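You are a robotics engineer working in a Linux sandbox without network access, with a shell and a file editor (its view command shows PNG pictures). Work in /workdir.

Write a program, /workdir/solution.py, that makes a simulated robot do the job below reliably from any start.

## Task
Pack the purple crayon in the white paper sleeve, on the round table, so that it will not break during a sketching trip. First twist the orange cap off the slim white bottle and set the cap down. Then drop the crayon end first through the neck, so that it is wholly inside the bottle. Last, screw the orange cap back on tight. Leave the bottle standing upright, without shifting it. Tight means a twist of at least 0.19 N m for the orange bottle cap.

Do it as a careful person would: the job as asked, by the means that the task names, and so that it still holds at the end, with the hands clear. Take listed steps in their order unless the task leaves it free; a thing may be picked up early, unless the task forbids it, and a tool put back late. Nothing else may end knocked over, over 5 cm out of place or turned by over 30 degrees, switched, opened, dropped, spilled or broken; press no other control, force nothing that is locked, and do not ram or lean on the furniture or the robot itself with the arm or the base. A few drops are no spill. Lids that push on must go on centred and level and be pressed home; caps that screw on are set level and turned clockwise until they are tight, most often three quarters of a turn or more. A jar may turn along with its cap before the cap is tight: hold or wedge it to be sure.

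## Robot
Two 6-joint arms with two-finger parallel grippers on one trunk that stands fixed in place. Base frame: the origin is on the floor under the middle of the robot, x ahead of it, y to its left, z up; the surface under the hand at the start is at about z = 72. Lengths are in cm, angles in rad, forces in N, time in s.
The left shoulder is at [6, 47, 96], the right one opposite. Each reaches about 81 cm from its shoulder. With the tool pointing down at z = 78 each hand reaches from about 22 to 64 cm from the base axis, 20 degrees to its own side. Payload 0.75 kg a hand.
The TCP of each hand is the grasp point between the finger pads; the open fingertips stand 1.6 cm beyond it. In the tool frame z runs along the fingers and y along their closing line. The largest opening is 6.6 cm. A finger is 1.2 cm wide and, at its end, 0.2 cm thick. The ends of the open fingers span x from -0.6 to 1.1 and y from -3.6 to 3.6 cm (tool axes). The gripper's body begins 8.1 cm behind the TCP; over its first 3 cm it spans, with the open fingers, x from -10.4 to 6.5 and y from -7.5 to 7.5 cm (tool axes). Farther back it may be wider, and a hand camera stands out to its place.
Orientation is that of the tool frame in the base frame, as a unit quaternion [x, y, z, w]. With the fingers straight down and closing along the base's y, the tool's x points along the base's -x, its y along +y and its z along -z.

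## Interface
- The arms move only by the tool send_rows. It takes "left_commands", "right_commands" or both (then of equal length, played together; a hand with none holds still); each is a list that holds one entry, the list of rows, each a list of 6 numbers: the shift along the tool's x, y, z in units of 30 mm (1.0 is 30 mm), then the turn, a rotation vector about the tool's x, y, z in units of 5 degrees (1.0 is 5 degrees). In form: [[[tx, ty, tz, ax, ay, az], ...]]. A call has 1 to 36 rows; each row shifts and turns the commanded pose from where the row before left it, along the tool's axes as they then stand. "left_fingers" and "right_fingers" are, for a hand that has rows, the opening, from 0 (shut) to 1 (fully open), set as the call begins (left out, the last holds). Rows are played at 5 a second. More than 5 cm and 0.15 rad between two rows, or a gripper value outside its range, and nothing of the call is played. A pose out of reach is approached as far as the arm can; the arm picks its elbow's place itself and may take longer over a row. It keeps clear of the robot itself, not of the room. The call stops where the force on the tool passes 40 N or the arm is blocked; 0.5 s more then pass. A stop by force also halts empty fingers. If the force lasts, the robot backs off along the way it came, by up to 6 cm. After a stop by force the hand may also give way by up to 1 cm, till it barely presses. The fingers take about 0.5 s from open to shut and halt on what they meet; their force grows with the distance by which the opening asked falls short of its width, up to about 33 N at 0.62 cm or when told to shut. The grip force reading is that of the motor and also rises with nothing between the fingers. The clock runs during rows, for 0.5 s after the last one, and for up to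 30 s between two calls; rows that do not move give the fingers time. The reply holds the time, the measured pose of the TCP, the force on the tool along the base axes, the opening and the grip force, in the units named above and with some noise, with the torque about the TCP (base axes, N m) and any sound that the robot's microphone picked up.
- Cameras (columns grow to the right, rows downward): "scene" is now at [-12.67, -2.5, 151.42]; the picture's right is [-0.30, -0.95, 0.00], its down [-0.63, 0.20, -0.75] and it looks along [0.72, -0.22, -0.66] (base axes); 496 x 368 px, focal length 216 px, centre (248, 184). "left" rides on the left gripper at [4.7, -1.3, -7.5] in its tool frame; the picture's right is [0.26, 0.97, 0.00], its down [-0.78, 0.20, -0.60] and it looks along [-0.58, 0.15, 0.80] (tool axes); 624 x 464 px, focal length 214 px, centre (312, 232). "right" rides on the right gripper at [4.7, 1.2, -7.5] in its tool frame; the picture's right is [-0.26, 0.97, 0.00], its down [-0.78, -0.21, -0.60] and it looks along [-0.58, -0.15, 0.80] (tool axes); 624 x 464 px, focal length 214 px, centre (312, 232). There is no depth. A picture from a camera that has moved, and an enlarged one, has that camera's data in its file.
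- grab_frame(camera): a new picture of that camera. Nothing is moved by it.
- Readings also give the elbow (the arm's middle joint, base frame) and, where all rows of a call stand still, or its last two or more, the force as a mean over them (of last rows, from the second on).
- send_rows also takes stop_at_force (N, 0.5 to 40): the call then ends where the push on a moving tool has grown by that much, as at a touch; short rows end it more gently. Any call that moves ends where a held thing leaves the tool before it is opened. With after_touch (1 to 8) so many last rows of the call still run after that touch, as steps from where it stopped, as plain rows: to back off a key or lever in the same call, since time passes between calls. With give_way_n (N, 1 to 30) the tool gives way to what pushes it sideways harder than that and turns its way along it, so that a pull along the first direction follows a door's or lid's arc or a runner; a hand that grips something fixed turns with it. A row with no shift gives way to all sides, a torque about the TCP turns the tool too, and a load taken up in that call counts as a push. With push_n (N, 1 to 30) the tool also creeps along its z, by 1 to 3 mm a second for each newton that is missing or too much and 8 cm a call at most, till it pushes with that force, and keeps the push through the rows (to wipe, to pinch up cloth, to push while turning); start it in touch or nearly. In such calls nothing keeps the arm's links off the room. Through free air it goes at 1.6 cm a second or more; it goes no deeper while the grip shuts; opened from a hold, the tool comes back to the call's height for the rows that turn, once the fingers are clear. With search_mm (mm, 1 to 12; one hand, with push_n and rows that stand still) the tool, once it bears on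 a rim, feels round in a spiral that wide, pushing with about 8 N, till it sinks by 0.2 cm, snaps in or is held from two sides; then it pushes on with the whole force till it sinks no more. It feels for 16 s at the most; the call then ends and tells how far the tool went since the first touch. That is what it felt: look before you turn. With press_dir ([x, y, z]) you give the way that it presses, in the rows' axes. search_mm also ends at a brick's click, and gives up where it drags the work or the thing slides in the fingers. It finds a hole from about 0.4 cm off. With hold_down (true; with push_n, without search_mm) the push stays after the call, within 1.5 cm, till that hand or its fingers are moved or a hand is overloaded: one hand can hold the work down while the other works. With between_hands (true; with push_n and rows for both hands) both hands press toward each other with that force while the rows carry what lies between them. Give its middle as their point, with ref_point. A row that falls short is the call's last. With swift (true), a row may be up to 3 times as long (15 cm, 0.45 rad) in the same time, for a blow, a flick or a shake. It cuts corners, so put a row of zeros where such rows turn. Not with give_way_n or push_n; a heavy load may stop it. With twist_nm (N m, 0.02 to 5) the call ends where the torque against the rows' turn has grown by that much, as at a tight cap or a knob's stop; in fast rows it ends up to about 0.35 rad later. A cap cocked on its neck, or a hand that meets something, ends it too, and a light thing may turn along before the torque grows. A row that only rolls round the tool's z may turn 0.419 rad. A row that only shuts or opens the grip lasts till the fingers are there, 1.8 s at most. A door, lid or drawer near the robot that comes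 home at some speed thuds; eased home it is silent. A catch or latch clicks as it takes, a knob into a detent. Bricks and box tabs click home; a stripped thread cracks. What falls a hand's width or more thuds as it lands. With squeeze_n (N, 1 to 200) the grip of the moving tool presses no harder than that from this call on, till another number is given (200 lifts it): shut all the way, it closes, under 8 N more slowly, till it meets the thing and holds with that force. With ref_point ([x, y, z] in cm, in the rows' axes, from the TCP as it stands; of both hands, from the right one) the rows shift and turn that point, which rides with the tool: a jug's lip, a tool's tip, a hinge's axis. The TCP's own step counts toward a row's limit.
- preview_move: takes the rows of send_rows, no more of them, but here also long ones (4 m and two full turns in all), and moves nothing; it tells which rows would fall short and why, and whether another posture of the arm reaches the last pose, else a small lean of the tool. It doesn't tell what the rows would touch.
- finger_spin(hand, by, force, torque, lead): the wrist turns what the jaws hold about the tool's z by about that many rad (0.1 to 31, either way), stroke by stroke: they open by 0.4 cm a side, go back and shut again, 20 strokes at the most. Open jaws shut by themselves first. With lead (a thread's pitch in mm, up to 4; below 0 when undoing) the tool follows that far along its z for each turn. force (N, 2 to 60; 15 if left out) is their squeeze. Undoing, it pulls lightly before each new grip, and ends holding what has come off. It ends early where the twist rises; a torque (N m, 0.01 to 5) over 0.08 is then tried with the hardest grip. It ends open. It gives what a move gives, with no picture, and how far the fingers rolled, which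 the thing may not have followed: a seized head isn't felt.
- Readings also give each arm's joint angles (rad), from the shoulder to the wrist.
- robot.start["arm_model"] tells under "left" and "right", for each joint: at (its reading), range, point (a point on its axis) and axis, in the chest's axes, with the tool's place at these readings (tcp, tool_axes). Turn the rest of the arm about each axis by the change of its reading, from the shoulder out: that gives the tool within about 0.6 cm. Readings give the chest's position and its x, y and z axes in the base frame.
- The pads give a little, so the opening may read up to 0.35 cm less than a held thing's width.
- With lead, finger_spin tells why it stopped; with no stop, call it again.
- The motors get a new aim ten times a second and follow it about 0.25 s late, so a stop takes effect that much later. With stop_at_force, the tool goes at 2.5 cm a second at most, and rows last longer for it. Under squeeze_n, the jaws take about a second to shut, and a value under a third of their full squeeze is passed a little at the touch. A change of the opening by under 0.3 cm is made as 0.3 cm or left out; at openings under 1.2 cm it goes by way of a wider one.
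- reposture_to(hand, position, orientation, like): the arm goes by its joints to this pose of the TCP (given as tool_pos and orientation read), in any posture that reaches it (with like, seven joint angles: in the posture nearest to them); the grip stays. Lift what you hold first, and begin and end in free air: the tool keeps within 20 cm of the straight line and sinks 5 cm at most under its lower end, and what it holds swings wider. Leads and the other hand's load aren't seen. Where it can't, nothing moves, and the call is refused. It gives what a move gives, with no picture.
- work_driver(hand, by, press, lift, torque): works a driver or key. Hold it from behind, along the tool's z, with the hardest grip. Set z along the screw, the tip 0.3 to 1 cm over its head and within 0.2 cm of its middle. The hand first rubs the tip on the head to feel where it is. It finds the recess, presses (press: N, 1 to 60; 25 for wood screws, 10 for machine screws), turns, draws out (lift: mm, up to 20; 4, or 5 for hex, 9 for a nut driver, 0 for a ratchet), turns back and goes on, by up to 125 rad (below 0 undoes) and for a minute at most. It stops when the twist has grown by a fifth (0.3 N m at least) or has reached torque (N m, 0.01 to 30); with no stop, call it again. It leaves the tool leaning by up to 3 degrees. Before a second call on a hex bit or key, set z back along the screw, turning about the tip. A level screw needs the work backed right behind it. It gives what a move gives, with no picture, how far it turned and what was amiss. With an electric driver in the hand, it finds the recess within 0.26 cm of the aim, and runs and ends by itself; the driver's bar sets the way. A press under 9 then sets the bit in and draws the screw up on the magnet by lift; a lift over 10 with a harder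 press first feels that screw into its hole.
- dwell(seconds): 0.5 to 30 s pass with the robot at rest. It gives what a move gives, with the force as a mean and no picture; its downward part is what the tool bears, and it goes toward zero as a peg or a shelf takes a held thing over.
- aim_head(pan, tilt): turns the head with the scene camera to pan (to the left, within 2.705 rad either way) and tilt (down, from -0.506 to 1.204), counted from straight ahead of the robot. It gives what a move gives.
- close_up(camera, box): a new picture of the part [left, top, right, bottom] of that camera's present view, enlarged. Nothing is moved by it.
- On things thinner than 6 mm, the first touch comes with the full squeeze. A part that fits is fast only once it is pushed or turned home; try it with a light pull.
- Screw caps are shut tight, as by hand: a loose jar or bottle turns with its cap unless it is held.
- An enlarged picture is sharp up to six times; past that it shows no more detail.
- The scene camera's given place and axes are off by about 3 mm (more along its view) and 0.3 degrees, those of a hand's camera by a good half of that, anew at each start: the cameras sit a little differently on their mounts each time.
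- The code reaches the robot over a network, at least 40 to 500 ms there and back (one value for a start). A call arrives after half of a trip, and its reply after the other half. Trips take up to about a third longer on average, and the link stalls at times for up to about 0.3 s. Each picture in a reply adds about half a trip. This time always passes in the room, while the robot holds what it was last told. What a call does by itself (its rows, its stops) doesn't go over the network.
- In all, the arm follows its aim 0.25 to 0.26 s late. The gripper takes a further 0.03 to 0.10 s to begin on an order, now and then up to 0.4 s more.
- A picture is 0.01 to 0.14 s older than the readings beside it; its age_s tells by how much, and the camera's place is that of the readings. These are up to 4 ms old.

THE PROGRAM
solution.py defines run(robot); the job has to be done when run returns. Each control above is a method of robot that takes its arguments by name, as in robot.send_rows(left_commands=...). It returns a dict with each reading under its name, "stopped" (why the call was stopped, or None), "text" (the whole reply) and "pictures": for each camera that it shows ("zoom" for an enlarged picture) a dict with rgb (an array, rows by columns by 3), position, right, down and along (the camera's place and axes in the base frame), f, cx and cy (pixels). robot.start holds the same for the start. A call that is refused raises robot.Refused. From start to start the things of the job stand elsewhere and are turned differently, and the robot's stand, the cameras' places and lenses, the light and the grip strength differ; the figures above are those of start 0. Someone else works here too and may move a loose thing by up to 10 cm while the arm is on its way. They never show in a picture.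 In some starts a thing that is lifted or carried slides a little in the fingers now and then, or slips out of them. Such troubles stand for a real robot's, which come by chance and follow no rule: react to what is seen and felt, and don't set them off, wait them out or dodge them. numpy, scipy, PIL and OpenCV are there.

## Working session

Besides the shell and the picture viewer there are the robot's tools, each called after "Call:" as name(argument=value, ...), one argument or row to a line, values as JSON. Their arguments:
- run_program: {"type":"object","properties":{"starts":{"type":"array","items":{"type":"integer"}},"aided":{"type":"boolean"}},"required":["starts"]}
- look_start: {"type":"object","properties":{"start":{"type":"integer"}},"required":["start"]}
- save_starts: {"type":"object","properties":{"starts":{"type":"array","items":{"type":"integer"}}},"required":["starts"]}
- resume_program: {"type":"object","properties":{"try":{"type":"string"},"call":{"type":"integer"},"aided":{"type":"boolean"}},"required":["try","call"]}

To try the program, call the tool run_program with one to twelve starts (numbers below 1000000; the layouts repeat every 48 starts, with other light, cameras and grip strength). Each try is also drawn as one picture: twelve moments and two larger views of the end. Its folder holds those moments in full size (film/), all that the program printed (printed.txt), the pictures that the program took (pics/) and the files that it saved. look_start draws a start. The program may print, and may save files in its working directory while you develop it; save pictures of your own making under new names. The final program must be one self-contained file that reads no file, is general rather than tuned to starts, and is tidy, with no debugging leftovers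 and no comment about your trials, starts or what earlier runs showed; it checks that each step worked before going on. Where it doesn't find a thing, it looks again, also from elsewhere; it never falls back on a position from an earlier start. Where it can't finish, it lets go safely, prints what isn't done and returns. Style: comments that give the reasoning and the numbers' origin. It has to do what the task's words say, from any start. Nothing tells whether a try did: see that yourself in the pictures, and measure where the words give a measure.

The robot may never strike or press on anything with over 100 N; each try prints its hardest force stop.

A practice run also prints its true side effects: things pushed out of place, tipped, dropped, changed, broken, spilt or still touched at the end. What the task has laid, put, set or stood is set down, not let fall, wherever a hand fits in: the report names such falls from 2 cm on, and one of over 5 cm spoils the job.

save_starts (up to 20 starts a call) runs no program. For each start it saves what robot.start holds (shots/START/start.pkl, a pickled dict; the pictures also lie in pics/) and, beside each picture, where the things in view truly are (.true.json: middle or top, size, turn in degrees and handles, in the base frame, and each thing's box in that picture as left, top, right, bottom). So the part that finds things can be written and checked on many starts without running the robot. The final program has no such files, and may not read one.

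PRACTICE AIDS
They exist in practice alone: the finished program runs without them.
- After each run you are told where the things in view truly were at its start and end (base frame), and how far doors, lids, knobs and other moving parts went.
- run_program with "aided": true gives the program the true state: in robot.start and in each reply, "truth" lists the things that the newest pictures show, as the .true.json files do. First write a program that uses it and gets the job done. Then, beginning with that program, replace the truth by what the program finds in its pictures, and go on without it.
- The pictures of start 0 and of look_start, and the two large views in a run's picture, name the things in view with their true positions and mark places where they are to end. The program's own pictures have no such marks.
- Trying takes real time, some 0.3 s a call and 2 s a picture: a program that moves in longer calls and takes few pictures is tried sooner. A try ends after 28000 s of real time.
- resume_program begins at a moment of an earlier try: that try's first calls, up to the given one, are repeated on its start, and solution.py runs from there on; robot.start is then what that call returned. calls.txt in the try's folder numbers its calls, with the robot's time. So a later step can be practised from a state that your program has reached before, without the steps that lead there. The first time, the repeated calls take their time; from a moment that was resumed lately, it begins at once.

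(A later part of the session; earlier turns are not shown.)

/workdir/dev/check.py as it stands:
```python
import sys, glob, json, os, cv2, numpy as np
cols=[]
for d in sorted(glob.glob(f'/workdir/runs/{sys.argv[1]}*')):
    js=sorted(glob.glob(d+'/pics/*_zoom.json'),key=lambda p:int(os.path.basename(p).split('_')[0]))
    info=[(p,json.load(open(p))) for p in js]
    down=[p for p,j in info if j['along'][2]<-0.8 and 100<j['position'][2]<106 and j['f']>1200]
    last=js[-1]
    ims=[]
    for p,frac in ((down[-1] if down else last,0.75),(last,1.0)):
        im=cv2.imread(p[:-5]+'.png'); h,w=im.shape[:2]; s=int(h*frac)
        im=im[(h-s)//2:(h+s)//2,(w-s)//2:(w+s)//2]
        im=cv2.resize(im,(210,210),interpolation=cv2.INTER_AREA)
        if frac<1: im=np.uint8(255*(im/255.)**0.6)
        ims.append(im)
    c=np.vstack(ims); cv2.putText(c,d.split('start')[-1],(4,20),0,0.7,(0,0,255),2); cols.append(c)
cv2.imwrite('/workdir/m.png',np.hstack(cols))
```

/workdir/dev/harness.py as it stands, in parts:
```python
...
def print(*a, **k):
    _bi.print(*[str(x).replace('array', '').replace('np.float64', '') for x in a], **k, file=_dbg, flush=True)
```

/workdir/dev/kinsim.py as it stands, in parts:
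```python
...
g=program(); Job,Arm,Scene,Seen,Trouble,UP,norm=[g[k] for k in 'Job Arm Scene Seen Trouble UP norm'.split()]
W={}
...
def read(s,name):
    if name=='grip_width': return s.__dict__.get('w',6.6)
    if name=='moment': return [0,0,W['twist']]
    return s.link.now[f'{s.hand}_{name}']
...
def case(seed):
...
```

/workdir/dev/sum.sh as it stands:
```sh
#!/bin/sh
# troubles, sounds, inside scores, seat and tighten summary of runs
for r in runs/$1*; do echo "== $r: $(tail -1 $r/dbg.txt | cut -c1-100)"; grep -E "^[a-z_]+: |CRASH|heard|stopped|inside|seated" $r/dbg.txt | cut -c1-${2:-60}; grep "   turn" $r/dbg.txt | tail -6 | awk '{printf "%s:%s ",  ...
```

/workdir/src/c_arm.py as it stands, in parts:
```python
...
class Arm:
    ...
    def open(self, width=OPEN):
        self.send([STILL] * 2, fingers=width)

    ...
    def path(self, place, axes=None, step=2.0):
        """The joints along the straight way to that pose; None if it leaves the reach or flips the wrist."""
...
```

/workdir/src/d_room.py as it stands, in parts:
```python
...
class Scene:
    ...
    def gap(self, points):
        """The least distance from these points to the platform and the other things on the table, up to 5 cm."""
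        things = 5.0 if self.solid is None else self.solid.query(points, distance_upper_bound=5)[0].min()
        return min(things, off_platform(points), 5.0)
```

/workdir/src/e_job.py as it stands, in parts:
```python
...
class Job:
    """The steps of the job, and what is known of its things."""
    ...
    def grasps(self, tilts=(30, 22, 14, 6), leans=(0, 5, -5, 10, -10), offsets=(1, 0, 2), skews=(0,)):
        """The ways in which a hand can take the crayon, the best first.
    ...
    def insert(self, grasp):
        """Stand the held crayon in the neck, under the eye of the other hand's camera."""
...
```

Call:
run_program(
  starts=[44,47,92,95,85,70,77,82],
  aided=true,
)

```text
start 44: the program ran to its end; ended at 267 s after 222 calls; force stops 0; side effects: none; picture: runs/079_start44/film.png
truly, at the start (base frame, cm): empty varnish bottle middle [29.8, -16.5, 79.5], turned -123.0 degrees; crayon middle [54.1, -0.1, 72.4], turned 140.0 degrees; orange bottle cap middle [29.8, -16.5, 86.6], turned -123.0 degrees; white bottle cap middle [30.0, -40.0, 73.1], turned -135.0 degrees; water tub middle [39.8, -59.0, 78.2], turned -153.0 degrees; narrow white paintbrush middle [62.2, 11.1, 79.2], turned -157.0 degrees; paint tube middle [54.6, -48.5, 72.7], turned 130.0 degrees; tube cap middle [58.2, -45.5, 73.1], turned 130.0 degrees; black round paintbrush middle [67.0, 8.5, 84.4], turned -153.0 degrees
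truly, at the end (base frame, cm): empty varnish bottle middle [29.7, -16.4, 79.5], turned -119.0 degrees; crayon middle [29.5, -16.6, 77.0], turned -20.0 degrees; orange bottle cap middle [29.7, -16.4, 86.6], turned -11.0 degrees; white bottle cap middle [30.0, -40.0, 73.1], turned -135.0 degrees; water tub middle [39.8, -59.0, 78.2], turned -153.0 degrees
truly, parts that move: charcoal box tray slides from 0 (shut) to 82 (open) mm: 0 at the start, 0 to 0 on the way, 0 at the end

start 47: the program ran to its end; ended at 365 s after 251 calls; force stops 0; side effects: none; picture: runs/079_start47/film.png
truly, at the start (base frame, cm): empty varnish bottle middle [35.3, -22.6, 79.5], turned 114.0 degrees; crayon middle [50.3, 12.0, 72.4], turned -126.0 degrees; orange bottle cap middle [35.3, -22.6, 86.6], turned 114.0 degrees; white bottle cap middle [30.0, -40.0, 73.1], turned -135.0 degrees; water tub middle [39.7, -59.0, 78.2], turned -153.0 degrees; narrow white paintbrush middle [62.2, 11.1, 79.2], turned -157.0 degrees; tube cap middle [58.2, -45.5, 73.1], turned 130.0 degrees; paint tube middle [54.6, -48.5, 72.7], turned 130.0 degrees; black round paintbrush middle [67.0, 8.5, 84.4], turned -153.0 degrees; capped round paintbrush middle [68.4, 10.0, 85.7], turned -147.0 degrees; wide white paintbrush middle [65.2, 11.2, 79.3], turned -138.0 degrees; fine round paintbrush middle [67.3, 9.6, 83.2], turned -130.0 degrees; wide orange flat paintbrush middle [65.4, 18.1, 83.9], turned -107.0 degrees
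truly, at the end (base frame, cm): empty varnish bottle middle [35.8, -22.5, 79.5], turned 114.0 degrees; crayon middle [35.7, -22.8, 77.0], turned -32.0 degrees; orange bottle cap middle [35.8, -22.5, 86.6], turned -136.0 degrees; white bottle cap middle [30.0, -40.0, 73.1], turned -135.0 degrees; water tub middle [39.7, -59.0, 78.2], turned -153.0 degrees

start 92: the program ran to its end; ended at 300 s after 203 calls; force stops 0; side effects: none; picture: runs/079_start92/film.png
truly, at the start (base frame, cm): empty varnish bottle middle [29.8, -16.5, 79.5], turned -123.0 degrees; crayon middle [54.1, -0.1, 72.4], turned 140.0 degrees; orange bottle cap middle [29.8, -16.5, 86.6], turned -123.0 degrees; narrow white paintbrush middle [62.2, 11.1, 79.2], turned -157.0 degrees; black round paintbrush middle [67.0, 8.5, 84.4], turned -153.0 degrees
truly, at the end (base frame, cm): empty varnish bottle middle [29.9, -16.8, 79.5], turned -120.0 degrees; crayon middle [29.8, -17.1, 77.0], turned -151.0 degrees; orange bottle cap middle [29.9, -16.8, 86.6], turned -31.0 degrees; white bottle cap middle [30.0, -40.0, 73.1], turned -135.0 degrees; water tub middle [39.7, -59.0, 78.2], turned -153.0 degrees
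truly, parts that move: charcoal box tray slides from 0 (shut) to 82 (open) mm: 0 at the start, 0 to 0 on the way, 0 at the end

start 95: the program ran to its end; ended at 411 s after 250 calls; force stops 0; side effects: none; picture: runs/079_start95/film.png
truly, at the start (base frame, cm): empty varnish bottle middle [35.3, -22.6, 79.5], turned 114.0 degrees; crayon middle [50.3, 12.0, 72.4], turned -126.0 degrees; orange bottle cap middle [35.3, -22.6, 86.6], turned 114.0 degrees; white bottle cap middle [30.0, -40.0, 73.1], turned -135.0 degrees; narrow white paintbrush middle [62.2, 11.1, 79.2], turned -157.0 degrees; black round paintbrush middle [67.0, 8.5, 84.4], turned -153.0 degrees; capped round paintbrush middle [68.4, 10.0, 85.7], turned -147.0 degrees; wide white paintbrush middle [65.2, 11.2, 79.3], turned -138.0 degrees; fine round paintbrush middle [67.3, 9.6, 83.2], turned -130.0 degrees
truly, at the end (base frame, cm): empty varnish bottle middle [35.5, -22.5, 79.5], turned 112.0 degrees; crayon middle [35.3, -22.6, 77.0], turned 54.0 degrees; orange bottle cap middle [35.5, -22.5, 86.6], turned -137.0 degrees; white bottle cap middle [30.0, -40.0, 73.1], turned -135.0 degrees; water tub middle [39.7, -59.0, 78.2], turned -153.0 degrees; paint tube middle [54.6, -48.5, 72.7], turned 130.0 degrees
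truly, parts that move: charcoal box tray slides from 0 (shut) to 82 (open) mm: 0 at the start, 0 to 0 on the way, 0 at the end

start 85: the program ran to its end; ended at 372 s after 222 calls; force stops 0; side effects: none; picture: runs/079_start85/film.png
truly, at the start (base frame, cm): empty varnish bottle middle [31.1, -20.8, 79.5], turned -96.0 degrees; crayon middle [36.1, 11.0, 72.4], turned 46.0 degrees; orange bottle cap middle [31.1, -20.8, 86.6], turned -96.0 degrees; narrow white paintbrush middle [58.6, 7.6, 79.2], turned -157.0 degrees; black round paintbrush middle [63.5, 4.9, 84.4], turned -153.0 degrees; wide orange flat paintbrush middle [61.9, 14.6, 83.9], turned -107.0 degrees; capped round paintbrush middle [64.9, 6.4, 85.7], turned -147.0 degrees; wide white paintbrush middle [61.6, 7.6, 79.3], turned -138.0 degrees; fine round paintbrush middle [63.8, 6.0, 83.2], turned -130.0 degrees; dark flat paintbrush middle [63.4, 13.2, 83.5], turned -115.0 degrees; brown round paintbrush middle [64.2, 6.4, 82.8], turned -130.0 degrees; small dark flat paintbrush middle [62.9, 12.4, 81.7], turned -114.0 degrees; medium flat paintbrush middle [63.7, 11.4, 82.1], turned -99.0 degrees; orange round paintbrush middle [65.0, 8.5, 84.0], turned -142.0 degrees; red brush pot middle [59.7, 9.0, 77.0], turned -135.0 degrees
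truly, at the end (base frame, cm): empty varnish bottle middle [31.2, -20.7, 79.5], turned -100.0 degrees; crayon middle [31.0, -20.5, 77.0], turned -47.0 degrees; orange bottle cap middle [31.2, -20.7, 86.6], turned 16.0 degrees; white bottle cap middle [26.4, -43.6, 73.1], turned -135.0 degrees; water tub middle [36.2, -62.5, 78.2], turned -153.0 degrees; paint tube middle [51.1, -52.1, 72.7], turned 130.0 degrees; tube cap middle [54.7, -49.0, 73.1], turned 130.0 degrees

start 70: the program ran to its end; ended at 282 s after 208 calls; force stops 0; side effects: none; picture: runs/079_start70/film.png
truly, at the start (base frame, cm): empty varnish bottle middle [33.7, -10.5, 79.5], turned -160.0 degrees; crayon middle [43.7, -0.8, 72.4], turned 30.0 degrees; orange bottle cap middle [33.7, -10.5, 86.6], turned -160.0 degrees; white bottle cap middle [30.0, -40.0, 73.1], turned -135.0 degrees; narrow white paintbrush middle [62.2, 11.1, 79.2], turned -157.0 degrees; black round paintbrush middle [67.0, 8.5, 84.4], turned -153.0 degrees
truly, at the end (base frame, cm): empty varnish bottle middle [33.3, -10.9, 79.5], turned -156.0 degrees; crayon middle [33.2, -10.5, 77.0], turned 117.0 degrees; white bottle cap middle [30.0, -40.0, 73.1], turned -135.0 degrees; orange bottle cap middle [33.3, -10.9, 86.6], turned -51.0 degrees; water tub middle [39.7, -59.0, 78.2], turned -153.0 degrees; paint tube middle [54.6, -48.5, 72.7], turned 130.0 degrees

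start 77: the program ran to its end; ended at 240 s after 201 calls; force stops 0; side effects: none; picture: runs/079_start77/film.png
truly, at the start (base frame, cm): empty varnish bottle middle [34.2, -18.0, 79.5], turned 67.0 degrees; crayon middle [28.9, -3.2, 72.4], turned 75.0 degrees; orange bottle cap middle [34.2, -18.0, 86.6], turned 67.0 degrees; white bottle cap middle [26.4, -43.6, 73.1], turned -135.0 degrees; wide orange flat paintbrush middle [61.9, 14.6, 83.9], turned -107.0 degrees; water tub middle [36.2, -62.5, 78.2], turned -153.0 degrees
truly, at the end (base frame, cm): empty varnish bottle middle [34.4, -17.9, 79.5], turned 65.0 degrees; orange bottle cap middle [34.4, -17.9, 86.6], turned 171.0 degrees; white bottle cap middle [26.4, -43.6, 73.1], turned -135.0 degrees; water tub middle [36.2, -62.5, 78.2], turned -153.0 degrees; paint tube middle [51.1, -52.1, 72.7], turned 130.0 degrees
truly, parts that move: charcoal box tray slides from 0 (shut) to 82 (open) mm: 0 at the start, 0 to 0 on the way, 0 at the end

start 82: the program ran to its end; ended at 253 s after 202 calls; force stops 0; side effects: none; picture: runs/079_start82/film.png
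truly, at the start (base frame, cm): empty varnish bottle middle [34.6, -18.0, 79.5], turned 61.0 degrees; crayon middle [32.3, -0.5, 72.4], turned 51.0 degrees; orange bottle cap middle [34.6, -18.0, 86.6], turned 61.0 degrees; white bottle cap middle [30.0, -47.1, 73.1], turned -135.0 degrees
truly, at the end (base frame, cm): empty varnish bottle middle [34.5, -18.4, 79.5], turned 58.0 degrees; orange bottle cap middle [34.5, -18.4, 86.6], turned 171.0 degrees; white bottle cap middle [30.0, -47.1, 73.1], turned -135.0 degrees; water tub middle [39.7, -66.0, 78.2], turned -153.0 degrees
```

```bash
cd /workdir; sh dev/sum.sh 078 90 | grep -vE "heard: thud|seated|inside"; grep -h " broke " runs/078*/dbg.txt | cut -c1-120; grep -c refused runs/078*/dbg.txt
```

```text
== runs/078*: 
tail: cannot open 'runs/078*/dbg.txt' for reading: No such file or directory
grep: runs/078*/dbg.txt: No such file or directory
grep: runs/078*/dbg.txt: No such file or directory
grep: runs/078*/dbg.txt: No such file or directory
grep: runs/078*/dbg.txt: No such file or directory
```

```bash
cd /workdir; sh dev/sum.sh 079 90 | grep -vE "heard: thud|seated"; grep -h " broke " runs/079*/dbg.txt | sed 's/.* M /M /' | cut -c1-100; grep -c refused runs/079*/dbg.txt; python dev/check.py 079
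```

```text
== runs/079_start44: Done.
pack: the crayon is not where it was
    inside [0.98 1.   1.   0.88 0.65]
3.68:0.13 3.98:0.12 4.28:0.06 4.58:0.30 4.66:0.37 4.74:0.41 
== runs/079_start47: Done.
    inside [0.88 1.   1.   0.81 0.65]
3.38:0.01 3.68:0.04 3.98:0.06 4.28:0.11 4.58:0.40 4.66:0.43 
== runs/079_start70: Done.
    inside [0.92 0.88 0.98 0.88 0.77]
3.90:0.00 4.20:0.09 4.50:0.21 4.58:0.36 4.66:0.34 4.74:0.46 
== runs/079_start77: Done.
    inside [0.85 1.   1.   0.98 0.75]
3.98:0.10 4.28:0.13 4.58:0.30 4.66:0.32 4.74:0.35 4.82:0.38 
== runs/079_start82: Done.
    inside [0.85 1.   1.   0.94 0.79]
3.90:0.13 4.20:0.13 4.50:0.34 4.58:0.36 4.66:0.40 4.74:0.48 
== runs/079_start85: Done.
    inside [0.71 1.   0.94 0.94 0.88]
4.28:0.18 4.36:0.21 4.44:0.26 4.52:0.22 4.60:0.30 4.68:0.42 
== runs/079_start92: Done.
    inside [0.85 1.   1.   1.   0.71]
3.90:0.12 4.20:0.11 4.50:0.27 4.58:0.36 4.66:0.39 4.74:0.41 
== runs/079_start95: Done.
    inside [0.9  1.   1.   1.   0.85]
3.62:0.18 3.70:0.06 4.00:0.09 4.30:0.01 4.60:0.23 4.68:0.47 
M [-0.08, 0.21, -0.09] w 2.99 32.9 q [0.899, 0.243, 0.0, 1.899, 0.035, 0.986, 1.798]
M [0.51, -0.17, -0.02] w 2.94 33.7 q [0.805, 0.3, 0.0, 1.824, -0.113, 1.045, 1.806]
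M [0.54, -0.21, -0.09] w 2.94 33.0 q [0.951, 0.447, 0.0, 1.588, -0.042, 1.098, 1.808]
M [0.36, -0.09, -0.07] w 2.95 33.2 q [0.787, 0.318, 0.0, 1.778, 0.002, 1.079, 1.798]
M [-0.15, 0.49, -0.1] w 2.92 33.0 q [0.801, 0.293, 0.0, 1.829, 0.009, 0.983, 1.805]
M [0.42, -0.27, -0.07] w 2.95 33.0 q [0.794, 0.201, 0.0, 1.962, 0.01, 1.005, 1.803]
M [0.52, -0.23, -0.14] w 2.96 32.5 q [0.908, 0.244, 0.0, 1.902, 0.021, 0.981, 1.803]
M [0.33, 0.04, -0.12] w 2.94 32.9 q [0.789, 0.326, 0.0, 1.77, -0.112, 1.079, 1.806]
runs/079_start44/dbg.txt:1
runs/079_start47/dbg.txt:1
runs/079_start70/dbg.txt:1
runs/079_start77/dbg.txt:0
runs/079_start82/dbg.txt:0
runs/079_start85/dbg.txt:0
runs/079_start92/dbg.txt:1
runs/079_start95/dbg.txt:1
```

View /workdir/m.png

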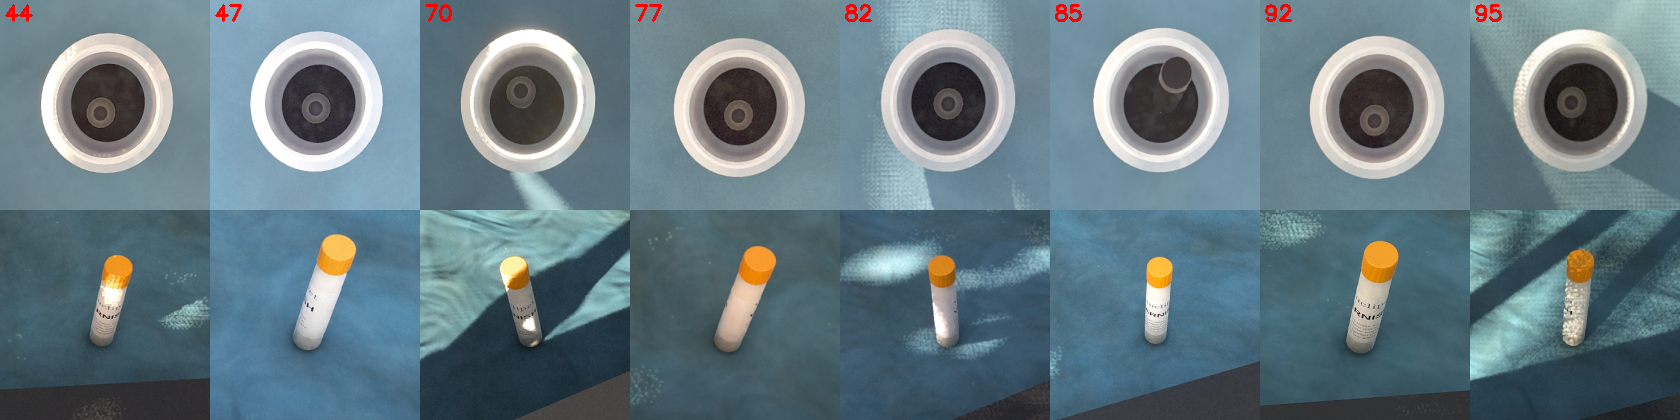

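```bash
cd /workdir; cat > dev/an92.py <<'E'
import glob, re, numpy as np
seen = {}
for f in sorted(glob.glob('runs/*/dbg.txt')):
    n = int(f.split('start')[1].split('/')[0])
    pts = [tuple(map(float, m)) for m in re.findall(r"\('crayon', \[([-\d.]+), ([-\d.]+), 72\.4\], ([-\d.]+)", open(f).read())]
    t = open(f).read()
    if 'not where it was' in t and len(pts) > 1 and 'draw in' not in t:
        for a, b in zip(pts, pts[1:]):
            if np.hypot(a[0] - b[0], a[1] - b[1]) > 2: seen.setdefault(n, (a, b)); break
for n, (a, b) in sorted(seen.items()):
    sp = lambda p: min(np.hypot(p[0] - 6, abs(p[1]) - 47), 999)
    print(n, n % 48, a, '->', b, 'd %.1f' % np.hypot(a[0] - b[0], a[1] - b[1]), 'span %.0f -> %.0f' % (sp(a), sp(b)))
E
python dev/an92.py
```

```text
0 0 (39.4, 1.5, 23.0) -> (46.9, -6.8, 21.0) d 11.2 span 56 -> 57
1 1 (53.0, -12.5, -70.0) -> (53.5, -7.0, -69.0) d 5.5 span 58 -> 62
4 4 (40.7, 4.8, -97.0) -> (48.5, 2.0, -96.0) d 8.3 span 55 -> 62
9 9 (31.5, 7.2, -150.0) -> (34.9, -0.2, -149.0) d 8.1 span 47 -> 55
10 10 (49.6, 2.8, -30.0) -> (53.8, 9.9, -26.0) d 8.2 span 62 -> 61
13 13 (48.9, 2.4, -17.0) -> (56.4, -0.7, -16.0) d 8.1 span 62 -> 68
14 14 (42.9, -9.3, -17.0) -> (39.9, -13.9, -18.0) d 5.5 span 53 -> 47
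16 16 (40.4, 5.2, -135.0) -> (34.9, 2.7, -136.0) d 6.0 span 54 -> 53
19 19 (46.7, 3.5, -53.0) -> (52.8, 0.6, -53.0) d 6.8 span 60 -> 66
20 20 (36.1, -5.4, -148.0) -> (41.9, -11.4, -146.0) d 8.3 span 51 -> 51
23 23 (38.1, 7.1, -179.0) -> (39.5, 0.2, -177.0) d 7.0 span 51 -> 58
24 24 (42.6, 10.4, 154.0) -> (50.0, 14.3, 153.0) d 8.4 span 52 -> 55
28 28 (31.7, -5.0, 64.0) -> (34.8, -9.8, 60.0) d 5.7 span 49 -> 47
29 29 (28.9, -3.2, 75.0) -> (33.6, -7.4, 74.0) d 6.3 span 49 -> 48
32 32 (37.6, -6.8, -48.0) -> (37.6, 2.2, -46.0) d 9.0 span 51 -> 55
44 44 (54.1, -0.1, 140.0) -> (48.4, 1.9, 140.0) d 6.0 span 67 -> 62
48 0 (39.4, 1.5, 23.0) -> (44.1, -2.4, 22.0) d 6.1 span 56 -> 59
51 3 (49.1, 6.8, -151.0) -> (41.9, 12.6, -152.0) d 9.2 span 59 -> 50
53 5 (49.4, 8.6, -103.0) -> (52.6, 8.0, -97.0) d 3.3 span 58 -> 61
78 30 (42.9, 10.1, -142.0) -> (36.8, 7.5, -142.0) d 6.6 span 52 -> 50
97 1 (53.0, -12.5, -70.0) -> (43.3, -13.3, -71.0) d 9.7 span 58 -> 50
99 3 (49.1, 6.8, -151.0) -> (47.8, -1.3, -150.0) d 8.2 span 59 -> 62
108 12 (51.1, -4.6, -75.0) -> (49.6, -11.7, -76.0) d 7.3 span 62 -> 56
112 16 (40.4, 5.2, -135.0) -> (39.3, 10.9, -136.0) d 5.8 span 54 -> 49
119 23 (38.1, 7.1, -179.0) -> (34.6, -2.6, -177.0) d 10.3 span 51 -> 53
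120 24 (42.6, 10.4, 154.0) -> (39.8, 1.2, 166.0) d 9.6 span 52 -> 57
122 26 (36.4, -11.0, 130.0) -> (30.9, -17.1, 131.0) d 8.2 span 47 -> 39
125 29 (28.9, -3.2, 75.0) -> (24.1, -9.4, 75.0) d 7.8 span 49 -> 42
158 14 (42.9, -9.3, -17.0) -> (42.9, -18.6, -28.0) d 9.3 span 53 -> 47
161 17 (32.9, -6.2, -58.0) -> (38.5, -3.5, -57.0) d 6.2 span 49 -> 54
162 18 (50.2, 5.9, 136.0) -> (55.3, 11.0, 135.0) d 7.2 span 60 -> 61
165 21 (56.6, -4.6, -154.0) -> (50.6, 3.3, -155.0) d 9.9 span 66 -> 62
168 24 (42.6, 10.4, 154.0) -> (43.1, 3.8, 158.0) d 6.6 span 52 -> 57
176 32 (37.6, -6.8, -48.0) -> (46.1, -12.4, -48.0) d 10.2 span 51 -> 53
203 11 (41.4, 9.0, -36.0) -> (49.0, 5.8, -37.0) d 8.2 span 52 -> 60
205 13 (48.8, 3.0, -17.0) -> (44.3, -0.8, -18.0) d 5.9 span 61 -> 60
208 16 (40.4, 5.2, -135.0) -> (32.2, 4.0, -136.0) d 8.3 span 54 -> 50
1444 4 (40.7, 4.8, -97.0) -> (47.3, -0.5, -95.0) d 8.5 span 55 -> 62
```

```bash
cd /workdir; cat > dev/an93.py <<'E'
import sys; sys.path.insert(0,'/workdir/dev')
from kinsim import *
from itertools import product
np.set_printoptions(suppress=True, precision=1, linewidth=200)
_ch=Job.choices
def ch(self):
    try: return _ch(self)
    except Trouble:
        if 'once' not in W:
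            W['once']=1
            ends=g['crayon_ends'](*self.crayon[:2])
            print('crayon gap', round(self.scene.gap(np.linspace(*ends,9)),1))
            for name,args in dict(now=((36,-42),(0,8,-8),(2.5,1),(0,20,-20,40,-40,55,-55)), tilt=((36,20,-30,-50),(0,8,-8),(2.5,1),(0,20,-20,40,-40,55,-55)), off=((36,-42),(0,8,-8),(3.5,),(0,20,-20,40,-40,55,-55)), both=((36,20,-30,-42,-50),(0,8,-8),(3.5,2.5),(0,20,-20,40,-40,55,-55))).items():
                gs=self.grasps(*args); gs.sort(key=lambda x:-x.gap)
                print('  ',name,len(gs),[(x.arm.hand[0],round(x.gap,1),x.tilt,x.skew) for x in gs[:4]])
        raise
Job.choices=ch
for a in sys.argv[1:]: print(case(int(a))[1])
E
X=27,37 python dev/an93.py 135 249 374; python dev/an93.py 1096 1126
```

```text
crayon gap 2.1
   now 0 []
   tilt 0 []
   off 0 []
   both 0 []
135 layout 27 foot [ 49.4 -19.2] crayon [52.5  5.3] yaw -77 moved to [57.8  4.9]
crayon gap 1.5
   now 0 []
   tilt 0 []
   off 1 [('r', 5.0, -42, -20)]
   both 2 [('r', 5.0, -42, -20), ('r', 5.0, -50, -40)]
249 layout 54 foot [55.2 -7.2] crayon [52.  -0.9] yaw 68 moved to [60.9  1.4]
crayon gap 5.0
   now 0 []
   tilt 0 []
   off 0 []
   both 0 []
374 layout 59 foot [ 32.6 -17.8] crayon [55.8  6. ] yaw 130 moved to [62.3 -1.4]
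crayon gap 2.4
   now 0 []
   tilt 0 []
   off 0 []
   both 3 [('l', np.float64(1.4), -50, 55), ('l', np.float64(1.3), -50, 55), ('l', np.float64(1.3), -50, 55)]
1096 layout 31 foot [ 57.5 -18.5] crayon [56.3  7.5] yaw -67 moved to None
crayon gap 2.4
   now 0 []
   tilt 0 []
   off 0 []
   both 0 []
1126 layout 13 foot [ 42.  -24.4] crayon [54.5  4. ] yaw -88 moved to [60.9  1.3]
```

Call:
run_program(
  starts=[83,84,86,87,88,89,90,91,93,94],
  aided=true,
)

```text
start 83: the program ran to its end; ended at 390 s after 244 calls; force stops 0; side effects: none; picture: runs/080_start83/film.png
truly, at the start (base frame, cm): empty varnish bottle middle [54.7, -8.8, 79.5], turned 115.0 degrees; crayon middle [47.6, -0.1, 72.4], turned -110.0 degrees; orange bottle cap middle [54.7, -8.8, 86.6], turned 115.0 degrees; white bottle cap middle [30.0, -40.0, 73.1], turned -135.0 degrees; narrow white paintbrush middle [62.2, 11.1, 79.2], turned -157.0 degrees; wide orange flat paintbrush middle [65.4, 18.1, 83.9], turned -107.0 degrees; black round paintbrush middle [67.0, 8.5, 84.4], turned -153.0 degrees; wide white paintbrush middle [65.2, 11.2, 79.3], turned -138.0 degrees; capped round paintbrush middle [68.4, 10.0, 85.7], turned -147.0 degrees
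truly, at the end (base frame, cm): empty varnish bottle middle [55.0, -8.6, 79.5], turned 116.0 degrees; crayon middle [55.0, -8.6, 76.9], turned 90.0 degrees; white bottle cap middle [30.0, -40.0, 73.1], turned -135.0 degrees; water tub middle [39.7, -59.0, 78.2], turned -153.0 degrees
truly, parts that move: charcoal box tray slides from 0 (shut) to 82 (open) mm: 0 at the start, 0 to 0 on the way, 0 at the end

start 84: the program ran to its end; ended at 320 s after 256 calls; force stops 0; side effects: none; picture: runs/080_start84/film.png
truly, at the start (base frame, cm): empty varnish bottle middle [49.8, -16.5, 79.5], turned 169.0 degrees; crayon middle [52.4, -6.2, 72.4], turned -169.0 degrees; orange bottle cap middle [49.8, -16.5, 86.6], turned 169.0 degrees; white bottle cap middle [30.0, -40.0, 73.1], turned -135.0 degrees; narrow white paintbrush middle [62.2, 11.1, 79.2], turned -157.0 degrees; black round paintbrush middle [67.0, 8.5, 84.4], turned -153.0 degrees
truly, at the end (base frame, cm): empty varnish bottle middle [50.0, -16.7, 79.5], turned 146.0 degrees; crayon middle [49.8, -16.5, 77.0], turned 114.0 degrees; white bottle cap middle [30.0, -40.0, 73.1], turned -135.0 degrees; water tub middle [39.7, -59.0, 78.2], turned -153.0 degrees; orange bottle cap middle [50.0, -16.7, 86.6], turned -109.0 degrees; paint tube middle [54.6, -48.5, 72.7], turned 130.0 degrees
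truly, parts that move: charcoal box tray slides from 0 (shut) to 82 (open) mm: 0 at the start, 0 to 0 on the way, 0 at the end

start 86: the program ran to its end; ended at 325 s after 255 calls; force stops 0; side effects: none; picture: runs/080_start86/film.png
truly, at the start (base frame, cm): empty varnish bottle middle [59.6, -10.5, 79.5], turned -43.0 degrees; crayon middle [40.5, -10.4, 72.4], turned -153.0 degrees; orange bottle cap middle [59.6, -10.5, 86.6], turned -43.0 degrees; white bottle cap middle [33.5, -43.6, 73.1], turned -135.0 degrees
truly, at the end (base frame, cm): empty varnish bottle middle [59.7, -10.5, 79.5], turned -52.0 degrees; crayon middle [60.0, -10.9, 77.0], turned -8.0 degrees; white bottle cap middle [33.5, -43.6, 73.1], turned -135.0 degrees; water tub middle [43.3, -62.5, 78.2], turned -153.0 degrees

start 87: the program ran to its end; ended at 334 s after 258 calls; force stops 0; side effects: none; picture: runs/080_start87/film.png
truly, at the start (base frame, cm): empty varnish bottle middle [41.6, -13.7, 79.5], turned 111.0 degrees; crayon middle [59.3, -3.7, 72.4], turned 18.0 degrees; orange bottle cap middle [41.6, -13.7, 86.6], turned 111.0 degrees; white bottle cap middle [33.5, -43.6, 73.1], turned -135.0 degrees
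truly, at the end (base frame, cm): empty varnish bottle middle [41.6, -13.6, 79.5], turned 122.0 degrees; crayon middle [41.8, -13.6, 77.0], turned 140.0 degrees; white bottle cap middle [33.5, -43.6, 73.1], turned -135.0 degrees; orange bottle cap middle [41.6, -13.6, 86.6], turned -136.0 degrees; water tub middle [43.3, -62.5, 78.2], turned -153.0 degrees

start 88: the program ran to its end; ended at 332 s after 248 calls; force stops 0; side effects: none; picture: runs/080_start88/film.png
truly, at the start (base frame, cm): empty varnish bottle middle [43.9, -17.6, 79.5], turned -129.0 degrees; crayon middle [40.0, -1.3, 72.4], turned 51.0 degrees; orange bottle cap middle [43.9, -17.6, 86.6], turned -129.0 degrees; water tub middle [39.8, -59.0, 78.2], turned -153.0 degrees; white bottle cap middle [30.0, -40.0, 73.1], turned -135.0 degrees; paint tube middle [54.6, -48.5, 72.7], turned 130.0 degrees; tube cap middle [58.2, -45.5, 73.1], turned 130.0 degrees; paint tube middle [56.2, -50.3, 72.7], turned 130.0 degrees; tube cap middle [59.8, -47.3, 73.1], turned 130.0 degrees; paint tube middle [57.8, -52.0, 72.7], turned 130.0 degrees; tube cap middle [61.4, -49.0, 73.1], turned 130.0 degrees; paint tube middle [59.1, -54.0, 72.7], turned 130.0 degrees; tube cap middle [62.7, -50.9, 73.1], turned 130.0 degrees; paint tube middle [65.3, -38.9, 72.7], turned 131.0 degrees; paint tube middle [66.6, -40.8, 72.7], turned 131.0 degrees; paint tube middle [60.9, -55.6, 72.7], turned 130.0 degrees
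truly, at the end (base frame, cm): empty varnish bottle middle [44.1, -17.3, 79.5], turned -108.0 degrees; crayon middle [43.9, -17.4, 77.0], turned -148.0 degrees; white bottle cap middle [30.0, -40.0, 73.1], turned -135.0 degrees; orange bottle cap middle [44.1, -17.3, 86.6], turned -18.0 degrees; water tub middle [39.8, -59.0, 78.2], turned -153.0 degrees
truly, parts that move: charcoal box tray slides from 0 (shut) to 82 (open) mm: 0 at the start, 0 to 0 on the way, 0 at the end

start 89: the program ran to its end; ended at 355 s after 252 calls; force stops 0; side effects: none; picture: runs/080_start89/film.png
truly, at the start (base frame, cm): empty varnish bottle middle [37.4, -21.0, 79.5], turned 56.0 degrees; crayon middle [36.7, -4.3, 72.4], turned -100.0 degrees; orange bottle cap middle [37.4, -21.0, 86.6], turned 56.0 degrees; white bottle cap middle [33.5, -43.6, 73.1], turned -135.0 degrees
truly, at the end (base frame, cm): empty varnish bottle middle [37.7, -20.9, 79.5], turned 46.0 degrees; crayon middle [37.6, -20.9, 76.9], turned 173.0 degrees; orange bottle cap middle [37.7, -20.9, 86.6], turned 154.0 degrees; white bottle cap middle [33.5, -43.6, 73.1], turned -135.0 degrees; water tub middle [43.3, -62.5, 78.2], turned -153.0 degrees
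truly, parts that move: charcoal box tray slides from 0 (shut) to 82 (open) mm: 0 at the start, 0 to 0 on the way, 0 at the end

start 90: the program ran to its end; ended at 334 s after 244 calls; force stops 0; side effects: none; picture: runs/080_start90/film.png
truly, at the start (base frame, cm): empty varnish bottle middle [49.6, -18.0, 79.5], turned 128.0 degrees; crayon middle [44.4, 5.9, 72.4], turned -4.0 degrees; orange bottle cap middle [49.6, -18.0, 86.6], turned 128.0 degrees; white bottle cap middle [30.0, -40.0, 73.1], turned -135.0 degrees; water tub middle [39.7, -59.0, 78.2], turned -153.0 degrees; paint tube middle [54.6, -48.5, 72.7], turned 130.0 degrees; tube cap middle [58.2, -45.5, 73.1], turned 130.0 degrees; narrow white paintbrush middle [62.2, 11.1, 79.2], turned -157.0 degrees; paint tube middle [56.2, -50.3, 72.7], turned 130.0 degrees; tube cap middle [59.8, -47.3, 73.1], turned 130.0 degrees; black round paintbrush middle [67.0, 8.5, 84.4], turned -153.0 degrees
truly, at the end (base frame, cm): empty varnish bottle middle [49.7, -18.0, 79.5], turned 132.0 degrees; crayon middle [49.4, -18.0, 77.0], turned 50.0 degrees; white bottle cap middle [30.0, -40.0, 73.1], turned -135.0 degrees; water tub middle [39.7, -59.0, 78.2], turned -153.0 degrees; orange bottle cap middle [49.7, -18.0, 86.6], turned -125.0 degrees; paint tube middle [54.6, -48.5, 72.7], turned 130.0 degrees
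truly, parts that move: charcoal box tray slides from 0 (shut) to 82 (open) mm: 0 at the start, 0 to 0 on the way, 0 at the end

start 91: the program ran to its end; ended at 361 s after 252 calls; force stops 0; side effects: none; picture: runs/080_start91/film.png
truly, at the start (base frame, cm): empty varnish bottle middle [43.1, -22.0, 79.5], turned -72.0 degrees; crayon middle [43.8, 5.9, 72.4], turned 106.0 degrees; orange bottle cap middle [43.1, -22.0, 86.6], turned -72.0 degrees; narrow white paintbrush middle [62.2, 11.1, 79.2], turned -157.0 degrees; black round paintbrush middle [67.0, 8.5, 84.4], turned -153.0 degrees; capped round paintbrush middle [68.4, 10.0, 85.7], turned -147.0 degrees; white bottle cap middle [30.0, -40.0, 73.1], turned -135.0 degrees; wide white paintbrush middle [65.2, 11.2, 79.3], turned -138.0 degrees; fine round paintbrush middle [67.3, 9.6, 83.2], turned -130.0 degrees
truly, at the end (base frame, cm): empty varnish bottle middle [43.3, -21.9, 79.5], turned -73.0 degrees; crayon middle [42.7, -21.3, 77.0], turned 79.0 degrees; orange bottle cap middle [43.3, -21.9, 86.6], turned 34.0 degrees; white bottle cap middle [30.0, -40.0, 73.1], turned -135.0 degrees; water tub middle [39.8, -59.0, 78.2], turned -153.0 degrees
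truly, parts that move: charcoal box tray slides from 0 (shut) to 82 (open) mm: 0 at the start, 0 to 0 on the way, 0 at the end

start 93: the program ran to its end; ended at 323 s after 255 calls; force stops 0; side effects: none; picture: runs/080_start93/film.png
truly, at the start (base frame, cm): empty varnish bottle middle [57.3, -18.5, 79.5], turned -115.0 degrees; crayon middle [37.6, 14.3, 72.4], turned 49.0 degrees; orange bottle cap middle [57.3, -18.5, 86.6], turned -115.0 degrees; narrow white paintbrush middle [62.2, 11.1, 79.2], turned -157.0 degrees; wide orange flat paintbrush middle [65.4, 18.1, 83.9], turned -107.0 degrees; black round paintbrush middle [67.0, 8.5, 84.4], turned -153.0 degrees; white bottle cap middle [30.0, -40.0, 73.1], turned -135.0 degrees
truly, at the end (base frame, cm): empty varnish bottle middle [57.4, -18.5, 79.5], turned -123.0 degrees; crayon middle [57.5, -18.5, 76.9], turned 26.0 degrees; white bottle cap middle [30.0, -40.0, 73.1], turned -135.0 degrees; water tub middle [39.7, -59.0, 78.2], turned -153.0 degrees; orange bottle cap middle [57.4, -18.5, 86.6], turned -22.0 degrees; paint tube middle [54.6, -48.5, 72.7], turned 130.0 degrees
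truly, parts that move: charcoal box tray slides from 0 (shut) to 82 (open) mm: 0 at the start, 0 to 0 on the way, 0 at the end

start 94: the program ran to its end; ended at 344 s after 246 calls; force stops 0; side effects: none; picture: runs/080_start94/film.png
truly, at the start (base frame, cm): empty varnish bottle middle [54.2, -17.5, 79.5], turned 93.0 degrees; crayon middle [49.1, 11.0, 72.4], turned -176.0 degrees; orange bottle cap middle [54.2, -17.5, 86.6], turned 93.0 degrees; white bottle cap middle [30.0, -40.0, 73.1], turned -135.0 degrees; narrow white paintbrush middle [62.2, 11.1, 79.2], turned -157.0 degrees; wide orange flat paintbrush middle [65.4, 18.1, 83.9], turned -107.0 degrees; black round paintbrush middle [67.0, 8.5, 84.4], turned -153.0 degrees; capped round paintbrush middle [68.4, 10.0, 85.7], turned -147.0 degrees; wide white paintbrush middle [65.2, 11.2, 79.3], turned -138.0 degrees
truly, at the end (base frame, cm): empty varnish bottle middle [54.3, -17.4, 79.5], turned 94.0 degrees; crayon middle [54.5, -17.1, 77.0], turned -76.0 degrees; white bottle cap middle [30.0, -40.0, 73.1], turned -135.0 degrees; water tub middle [39.7, -59.0, 78.2], turned -153.0 degrees; orange bottle cap middle [54.3, -17.4, 86.6], turned -148.0 degrees; paint tube middle [54.6, -48.5, 72.7], turned 130.0 degrees
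truly, parts that move: charcoal box tray slides from 0 (shut) to 82 (open) mm: 0 at the start, 0 to 0 on the way, 0 at the end
```

```bash
cd /workdir; sh dev/sum.sh 080 90 | grep -vE "heard: thud|seated|inside"; grep -h " broke " runs/080*/dbg.txt | sed 's/.* M /M /' | cut -c1-30 | tr '\n' ' '; grep -E "^#|truth" runs/080_start84/dbg.txt | cut -c1-170 | awk '/^#/{printf "%s %s %s ",$1,$2,$3; next} {print substr($0,1,110)}' | head -40; grep -n "allsurveys" dev/*.py | head
```

```text
== runs/080_start83: Done.
3.60:0.10 3.90:0.09 4.20:0.08 4.50:0.29 4.58:0.35 4.66:0.41 
== runs/080_start84: Done.
4.74:0.15 4.82:0.20 4.90:0.34 4.98:0.31 5.06:0.27 5.14:0.31 
== runs/080_start86: Done.
4.20:0.08 4.50:0.23 4.58:0.31 4.66:0.34 4.74:0.36 4.82:0.45 
== runs/080_start87: Done.
3.60:0.09 3.90:0.07 4.20:0.09 4.50:0.28 4.58:0.35 4.66:0.42 
== runs/080_start88: Done.
3.90:0.13 4.20:0.12 4.50:0.26 4.58:0.27 4.66:0.40 4.74:0.43 
== runs/080_start89: Done.
4.50:0.21 4.58:0.24 4.66:0.31 4.74:0.32 4.82:0.40 4.90:0.39 
== runs/080_start90: Done.
3.90:0.12 4.20:0.11 4.50:0.31 4.58:0.40 4.66:0.34 4.74:0.45 
== runs/080_start91: Done.
4.36:0.16 4.44:0.23 4.52:0.26 4.60:0.34 4.68:0.39 4.76:0.41 
== runs/080_start93: Done.
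4.58:0.37 4.66:0.38 4.74:0.40 4.82:0.15 4.90:0.24 4.98:0.43 
== runs/080_start94: Done.
3.60:0.10 3.90:0.13 4.20:0.04 4.50:0.31 4.58:0.34 4.66:0.43 
M [0.04, -0.31, -0.05] w 2.94  M [0.09, 0.01, -0.04] w 2.96 3 M [-0.05, -0.02, -0.03] w 2.98 M [-0.1, 0.32, -0.12] w 2.92 3 M [-0.19, 0.4, -0.13] w 2.97 3 M [-0.06, 0.18, -0.1] w 2.97 3 M [-0.23, 0.32, -0.13] w 2.92  M [0.16, -0.01, -0.06] w 2.93  M [0.47, -0.41, -0.07] w 3.0 3 M [0.16, -0.06, -0.05] w 2.98  #29 hold right    truth [('empty ', [49.8, -16.5, 79.6], 169.0, 1), ('orange', [49.8, -16.4, 86.7], 169.0, 1), ('crayon', [52
#36 carried right    truth [('empty ', [43.2, -16.1, 79.5], 174.0, 2), ('orange', [43.4, -15.9, 86.6], 174.0, 2), ('crayon', [52
#67 hold left    truth [('empty ', [42.9, -16.1, 79.5], 173.0, 0), ('orange', [42.9, -16.2, 86.6], 173.0, 0), ('crayon', [52
#74 cap right    truth [('empty ', [43.0, -16.2, 79.5], 173.0, 0), ('orange', [42.9, -16.2, 86.6], 173.0, 0), ('crayon', [52
#81 broke right    truth [('empty ', [42.8, -16.2, 79.6], 177.0, 1), ('orange', [42.7, -16.1, 86.7], -131.0, 1), ('crayon', [5
#86 undone right    truth [('empty ', [42.9, -16.1, 79.5], 177.0, 1), ('orange', [42.8, -16.2, 86.9], -171.0, 1), ('crayon', [5
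#88 lifted right #88 left t    truth [('empty ', [42.8, -16.2, 79.5], 177.0, 1), ('orange', [42.7, -16.2, 88.1], -171.0, 1), ('crayon', [5
   truth [('empty ', [42.9, -16.2, 79.5], 177.0, 0), ('orange', [50.7, -29.6, 73.2], 170.0, 0), ('crayon', [52
#125 crayon right    truth [('empty ', [42.9, -16.2, 79.5], 177.0, 0), ('orange', [50.7, -29.6, 73.2], 170.0, 0), ('crayon', [52
   truth [('empty ', [42.9, -16.2, 79.5], 177.0, 0), ('orange', [50.7, -29.6, 73.2], 170.0, 0), ('crayon', [42
   truth [('empty ', [42.9, -16.2, 79.5], 177.0, 0), ('orange', [50.7, -29.6, 73.2], 170.0, 0), ('crayon', [42
   truth [('empty ', [42.9, -16.2, 79.5], 177.0, 0), ('orange', [50.7, -29.6, 73.2], 170.0, 0), ('crayon', [42
#148 inserted right    truth [('empty ', [42.9, -16.2, 79.5], 177.0, 0), ('orange', [50.7, -29.6, 73.2], 170.0, 0), ('crayon', [42
#173 hold left    truth [('empty ', [43.0, -16.2, 79.6], 177.0, 1), ('orange', [50.7, -29.6, 73.2], 170.0, 0), ('crayon', [43
#180 cap picked    truth [('empty ', [43.0, -16.3, 79.7], 177.0, 1), ('orange', [50.7, -29.7, 73.3], 171.0, 1), ('crayon', [43
   truth [('empty ', [43.0, -16.3, 79.7], 177.0, 1), ('orange', [41.3, -17.5, 92.4], -171.0, 2), ('crayon', [4
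   truth [('empty ', [43.0, -16.3, 79.7], 177.0, 1), ('orange', [43.1, -16.3, 89.1], -170.0, 1), ('crayon', [4
#191 seated 13.49    truth [('empty ', [43.1, -16.1, 79.5], 178.0, 1), ('orange', [43.2, -16.1, 86.9], -171.0, 1), ('crayon', [4
   truth [('empty ', [42.6, -15.7, 79.6], 153.0, 1), ('orange', [42.7, -15.7, 86.7], -103.0, 1), ('crayon', [4
   truth [('empty ', [42.5, -15.7, 79.5], 153.0, 0), ('orange', [42.5, -15.7, 86.6], -103.0, 0), ('crayon', [4
#237 hold right    truth [('empty ', [42.7, -15.8, 79.5], 152.0, 1), ('orange', [42.6, -15.8, 86.7], -103.0, 1), ('crayon', [4
#243 carried right    truth [('empty ', [50.1, -16.6, 79.5], 146.0, 1), ('orange', [50.1, -16.6, 86.6], -109.0, 1), ('crayon', [5
#248 carried right    truth [('empty ', [50.0, -16.5, 79.5], 146.0, 1), ('orange', [50.0, -16.4, 86.6], -109.0, 1), ('crayon', [4
   truth [('empty ', [50.0, -16.7, 79.5], 146.0, 0), ('orange', [50.0, -16.7, 86.6], -109.0, 0), ('crayon', [4
dev/an59.py:14:pickle.dump(items,open('/workdir/dev/allsurveys.pkl','wb'))
dev/an60.py:4:items=pickle.load(open('/workdir/dev/allsurveys.pkl','rb'))
dev/an61.py:4:start,fr,T=pickle.load(open('/workdir/dev/allsurveys.pkl','rb'))[15]
dev/an62.py:6:for n,(s,fr,T) in pickle.load(open('/workdir/dev/allsurveys.pkl','rb')).items(): starts.setdefault(n,s)
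dev/kinsim.py:21:S=pickle.load(open('/workdir/dev/allsurveys.pkl','rb'))
```

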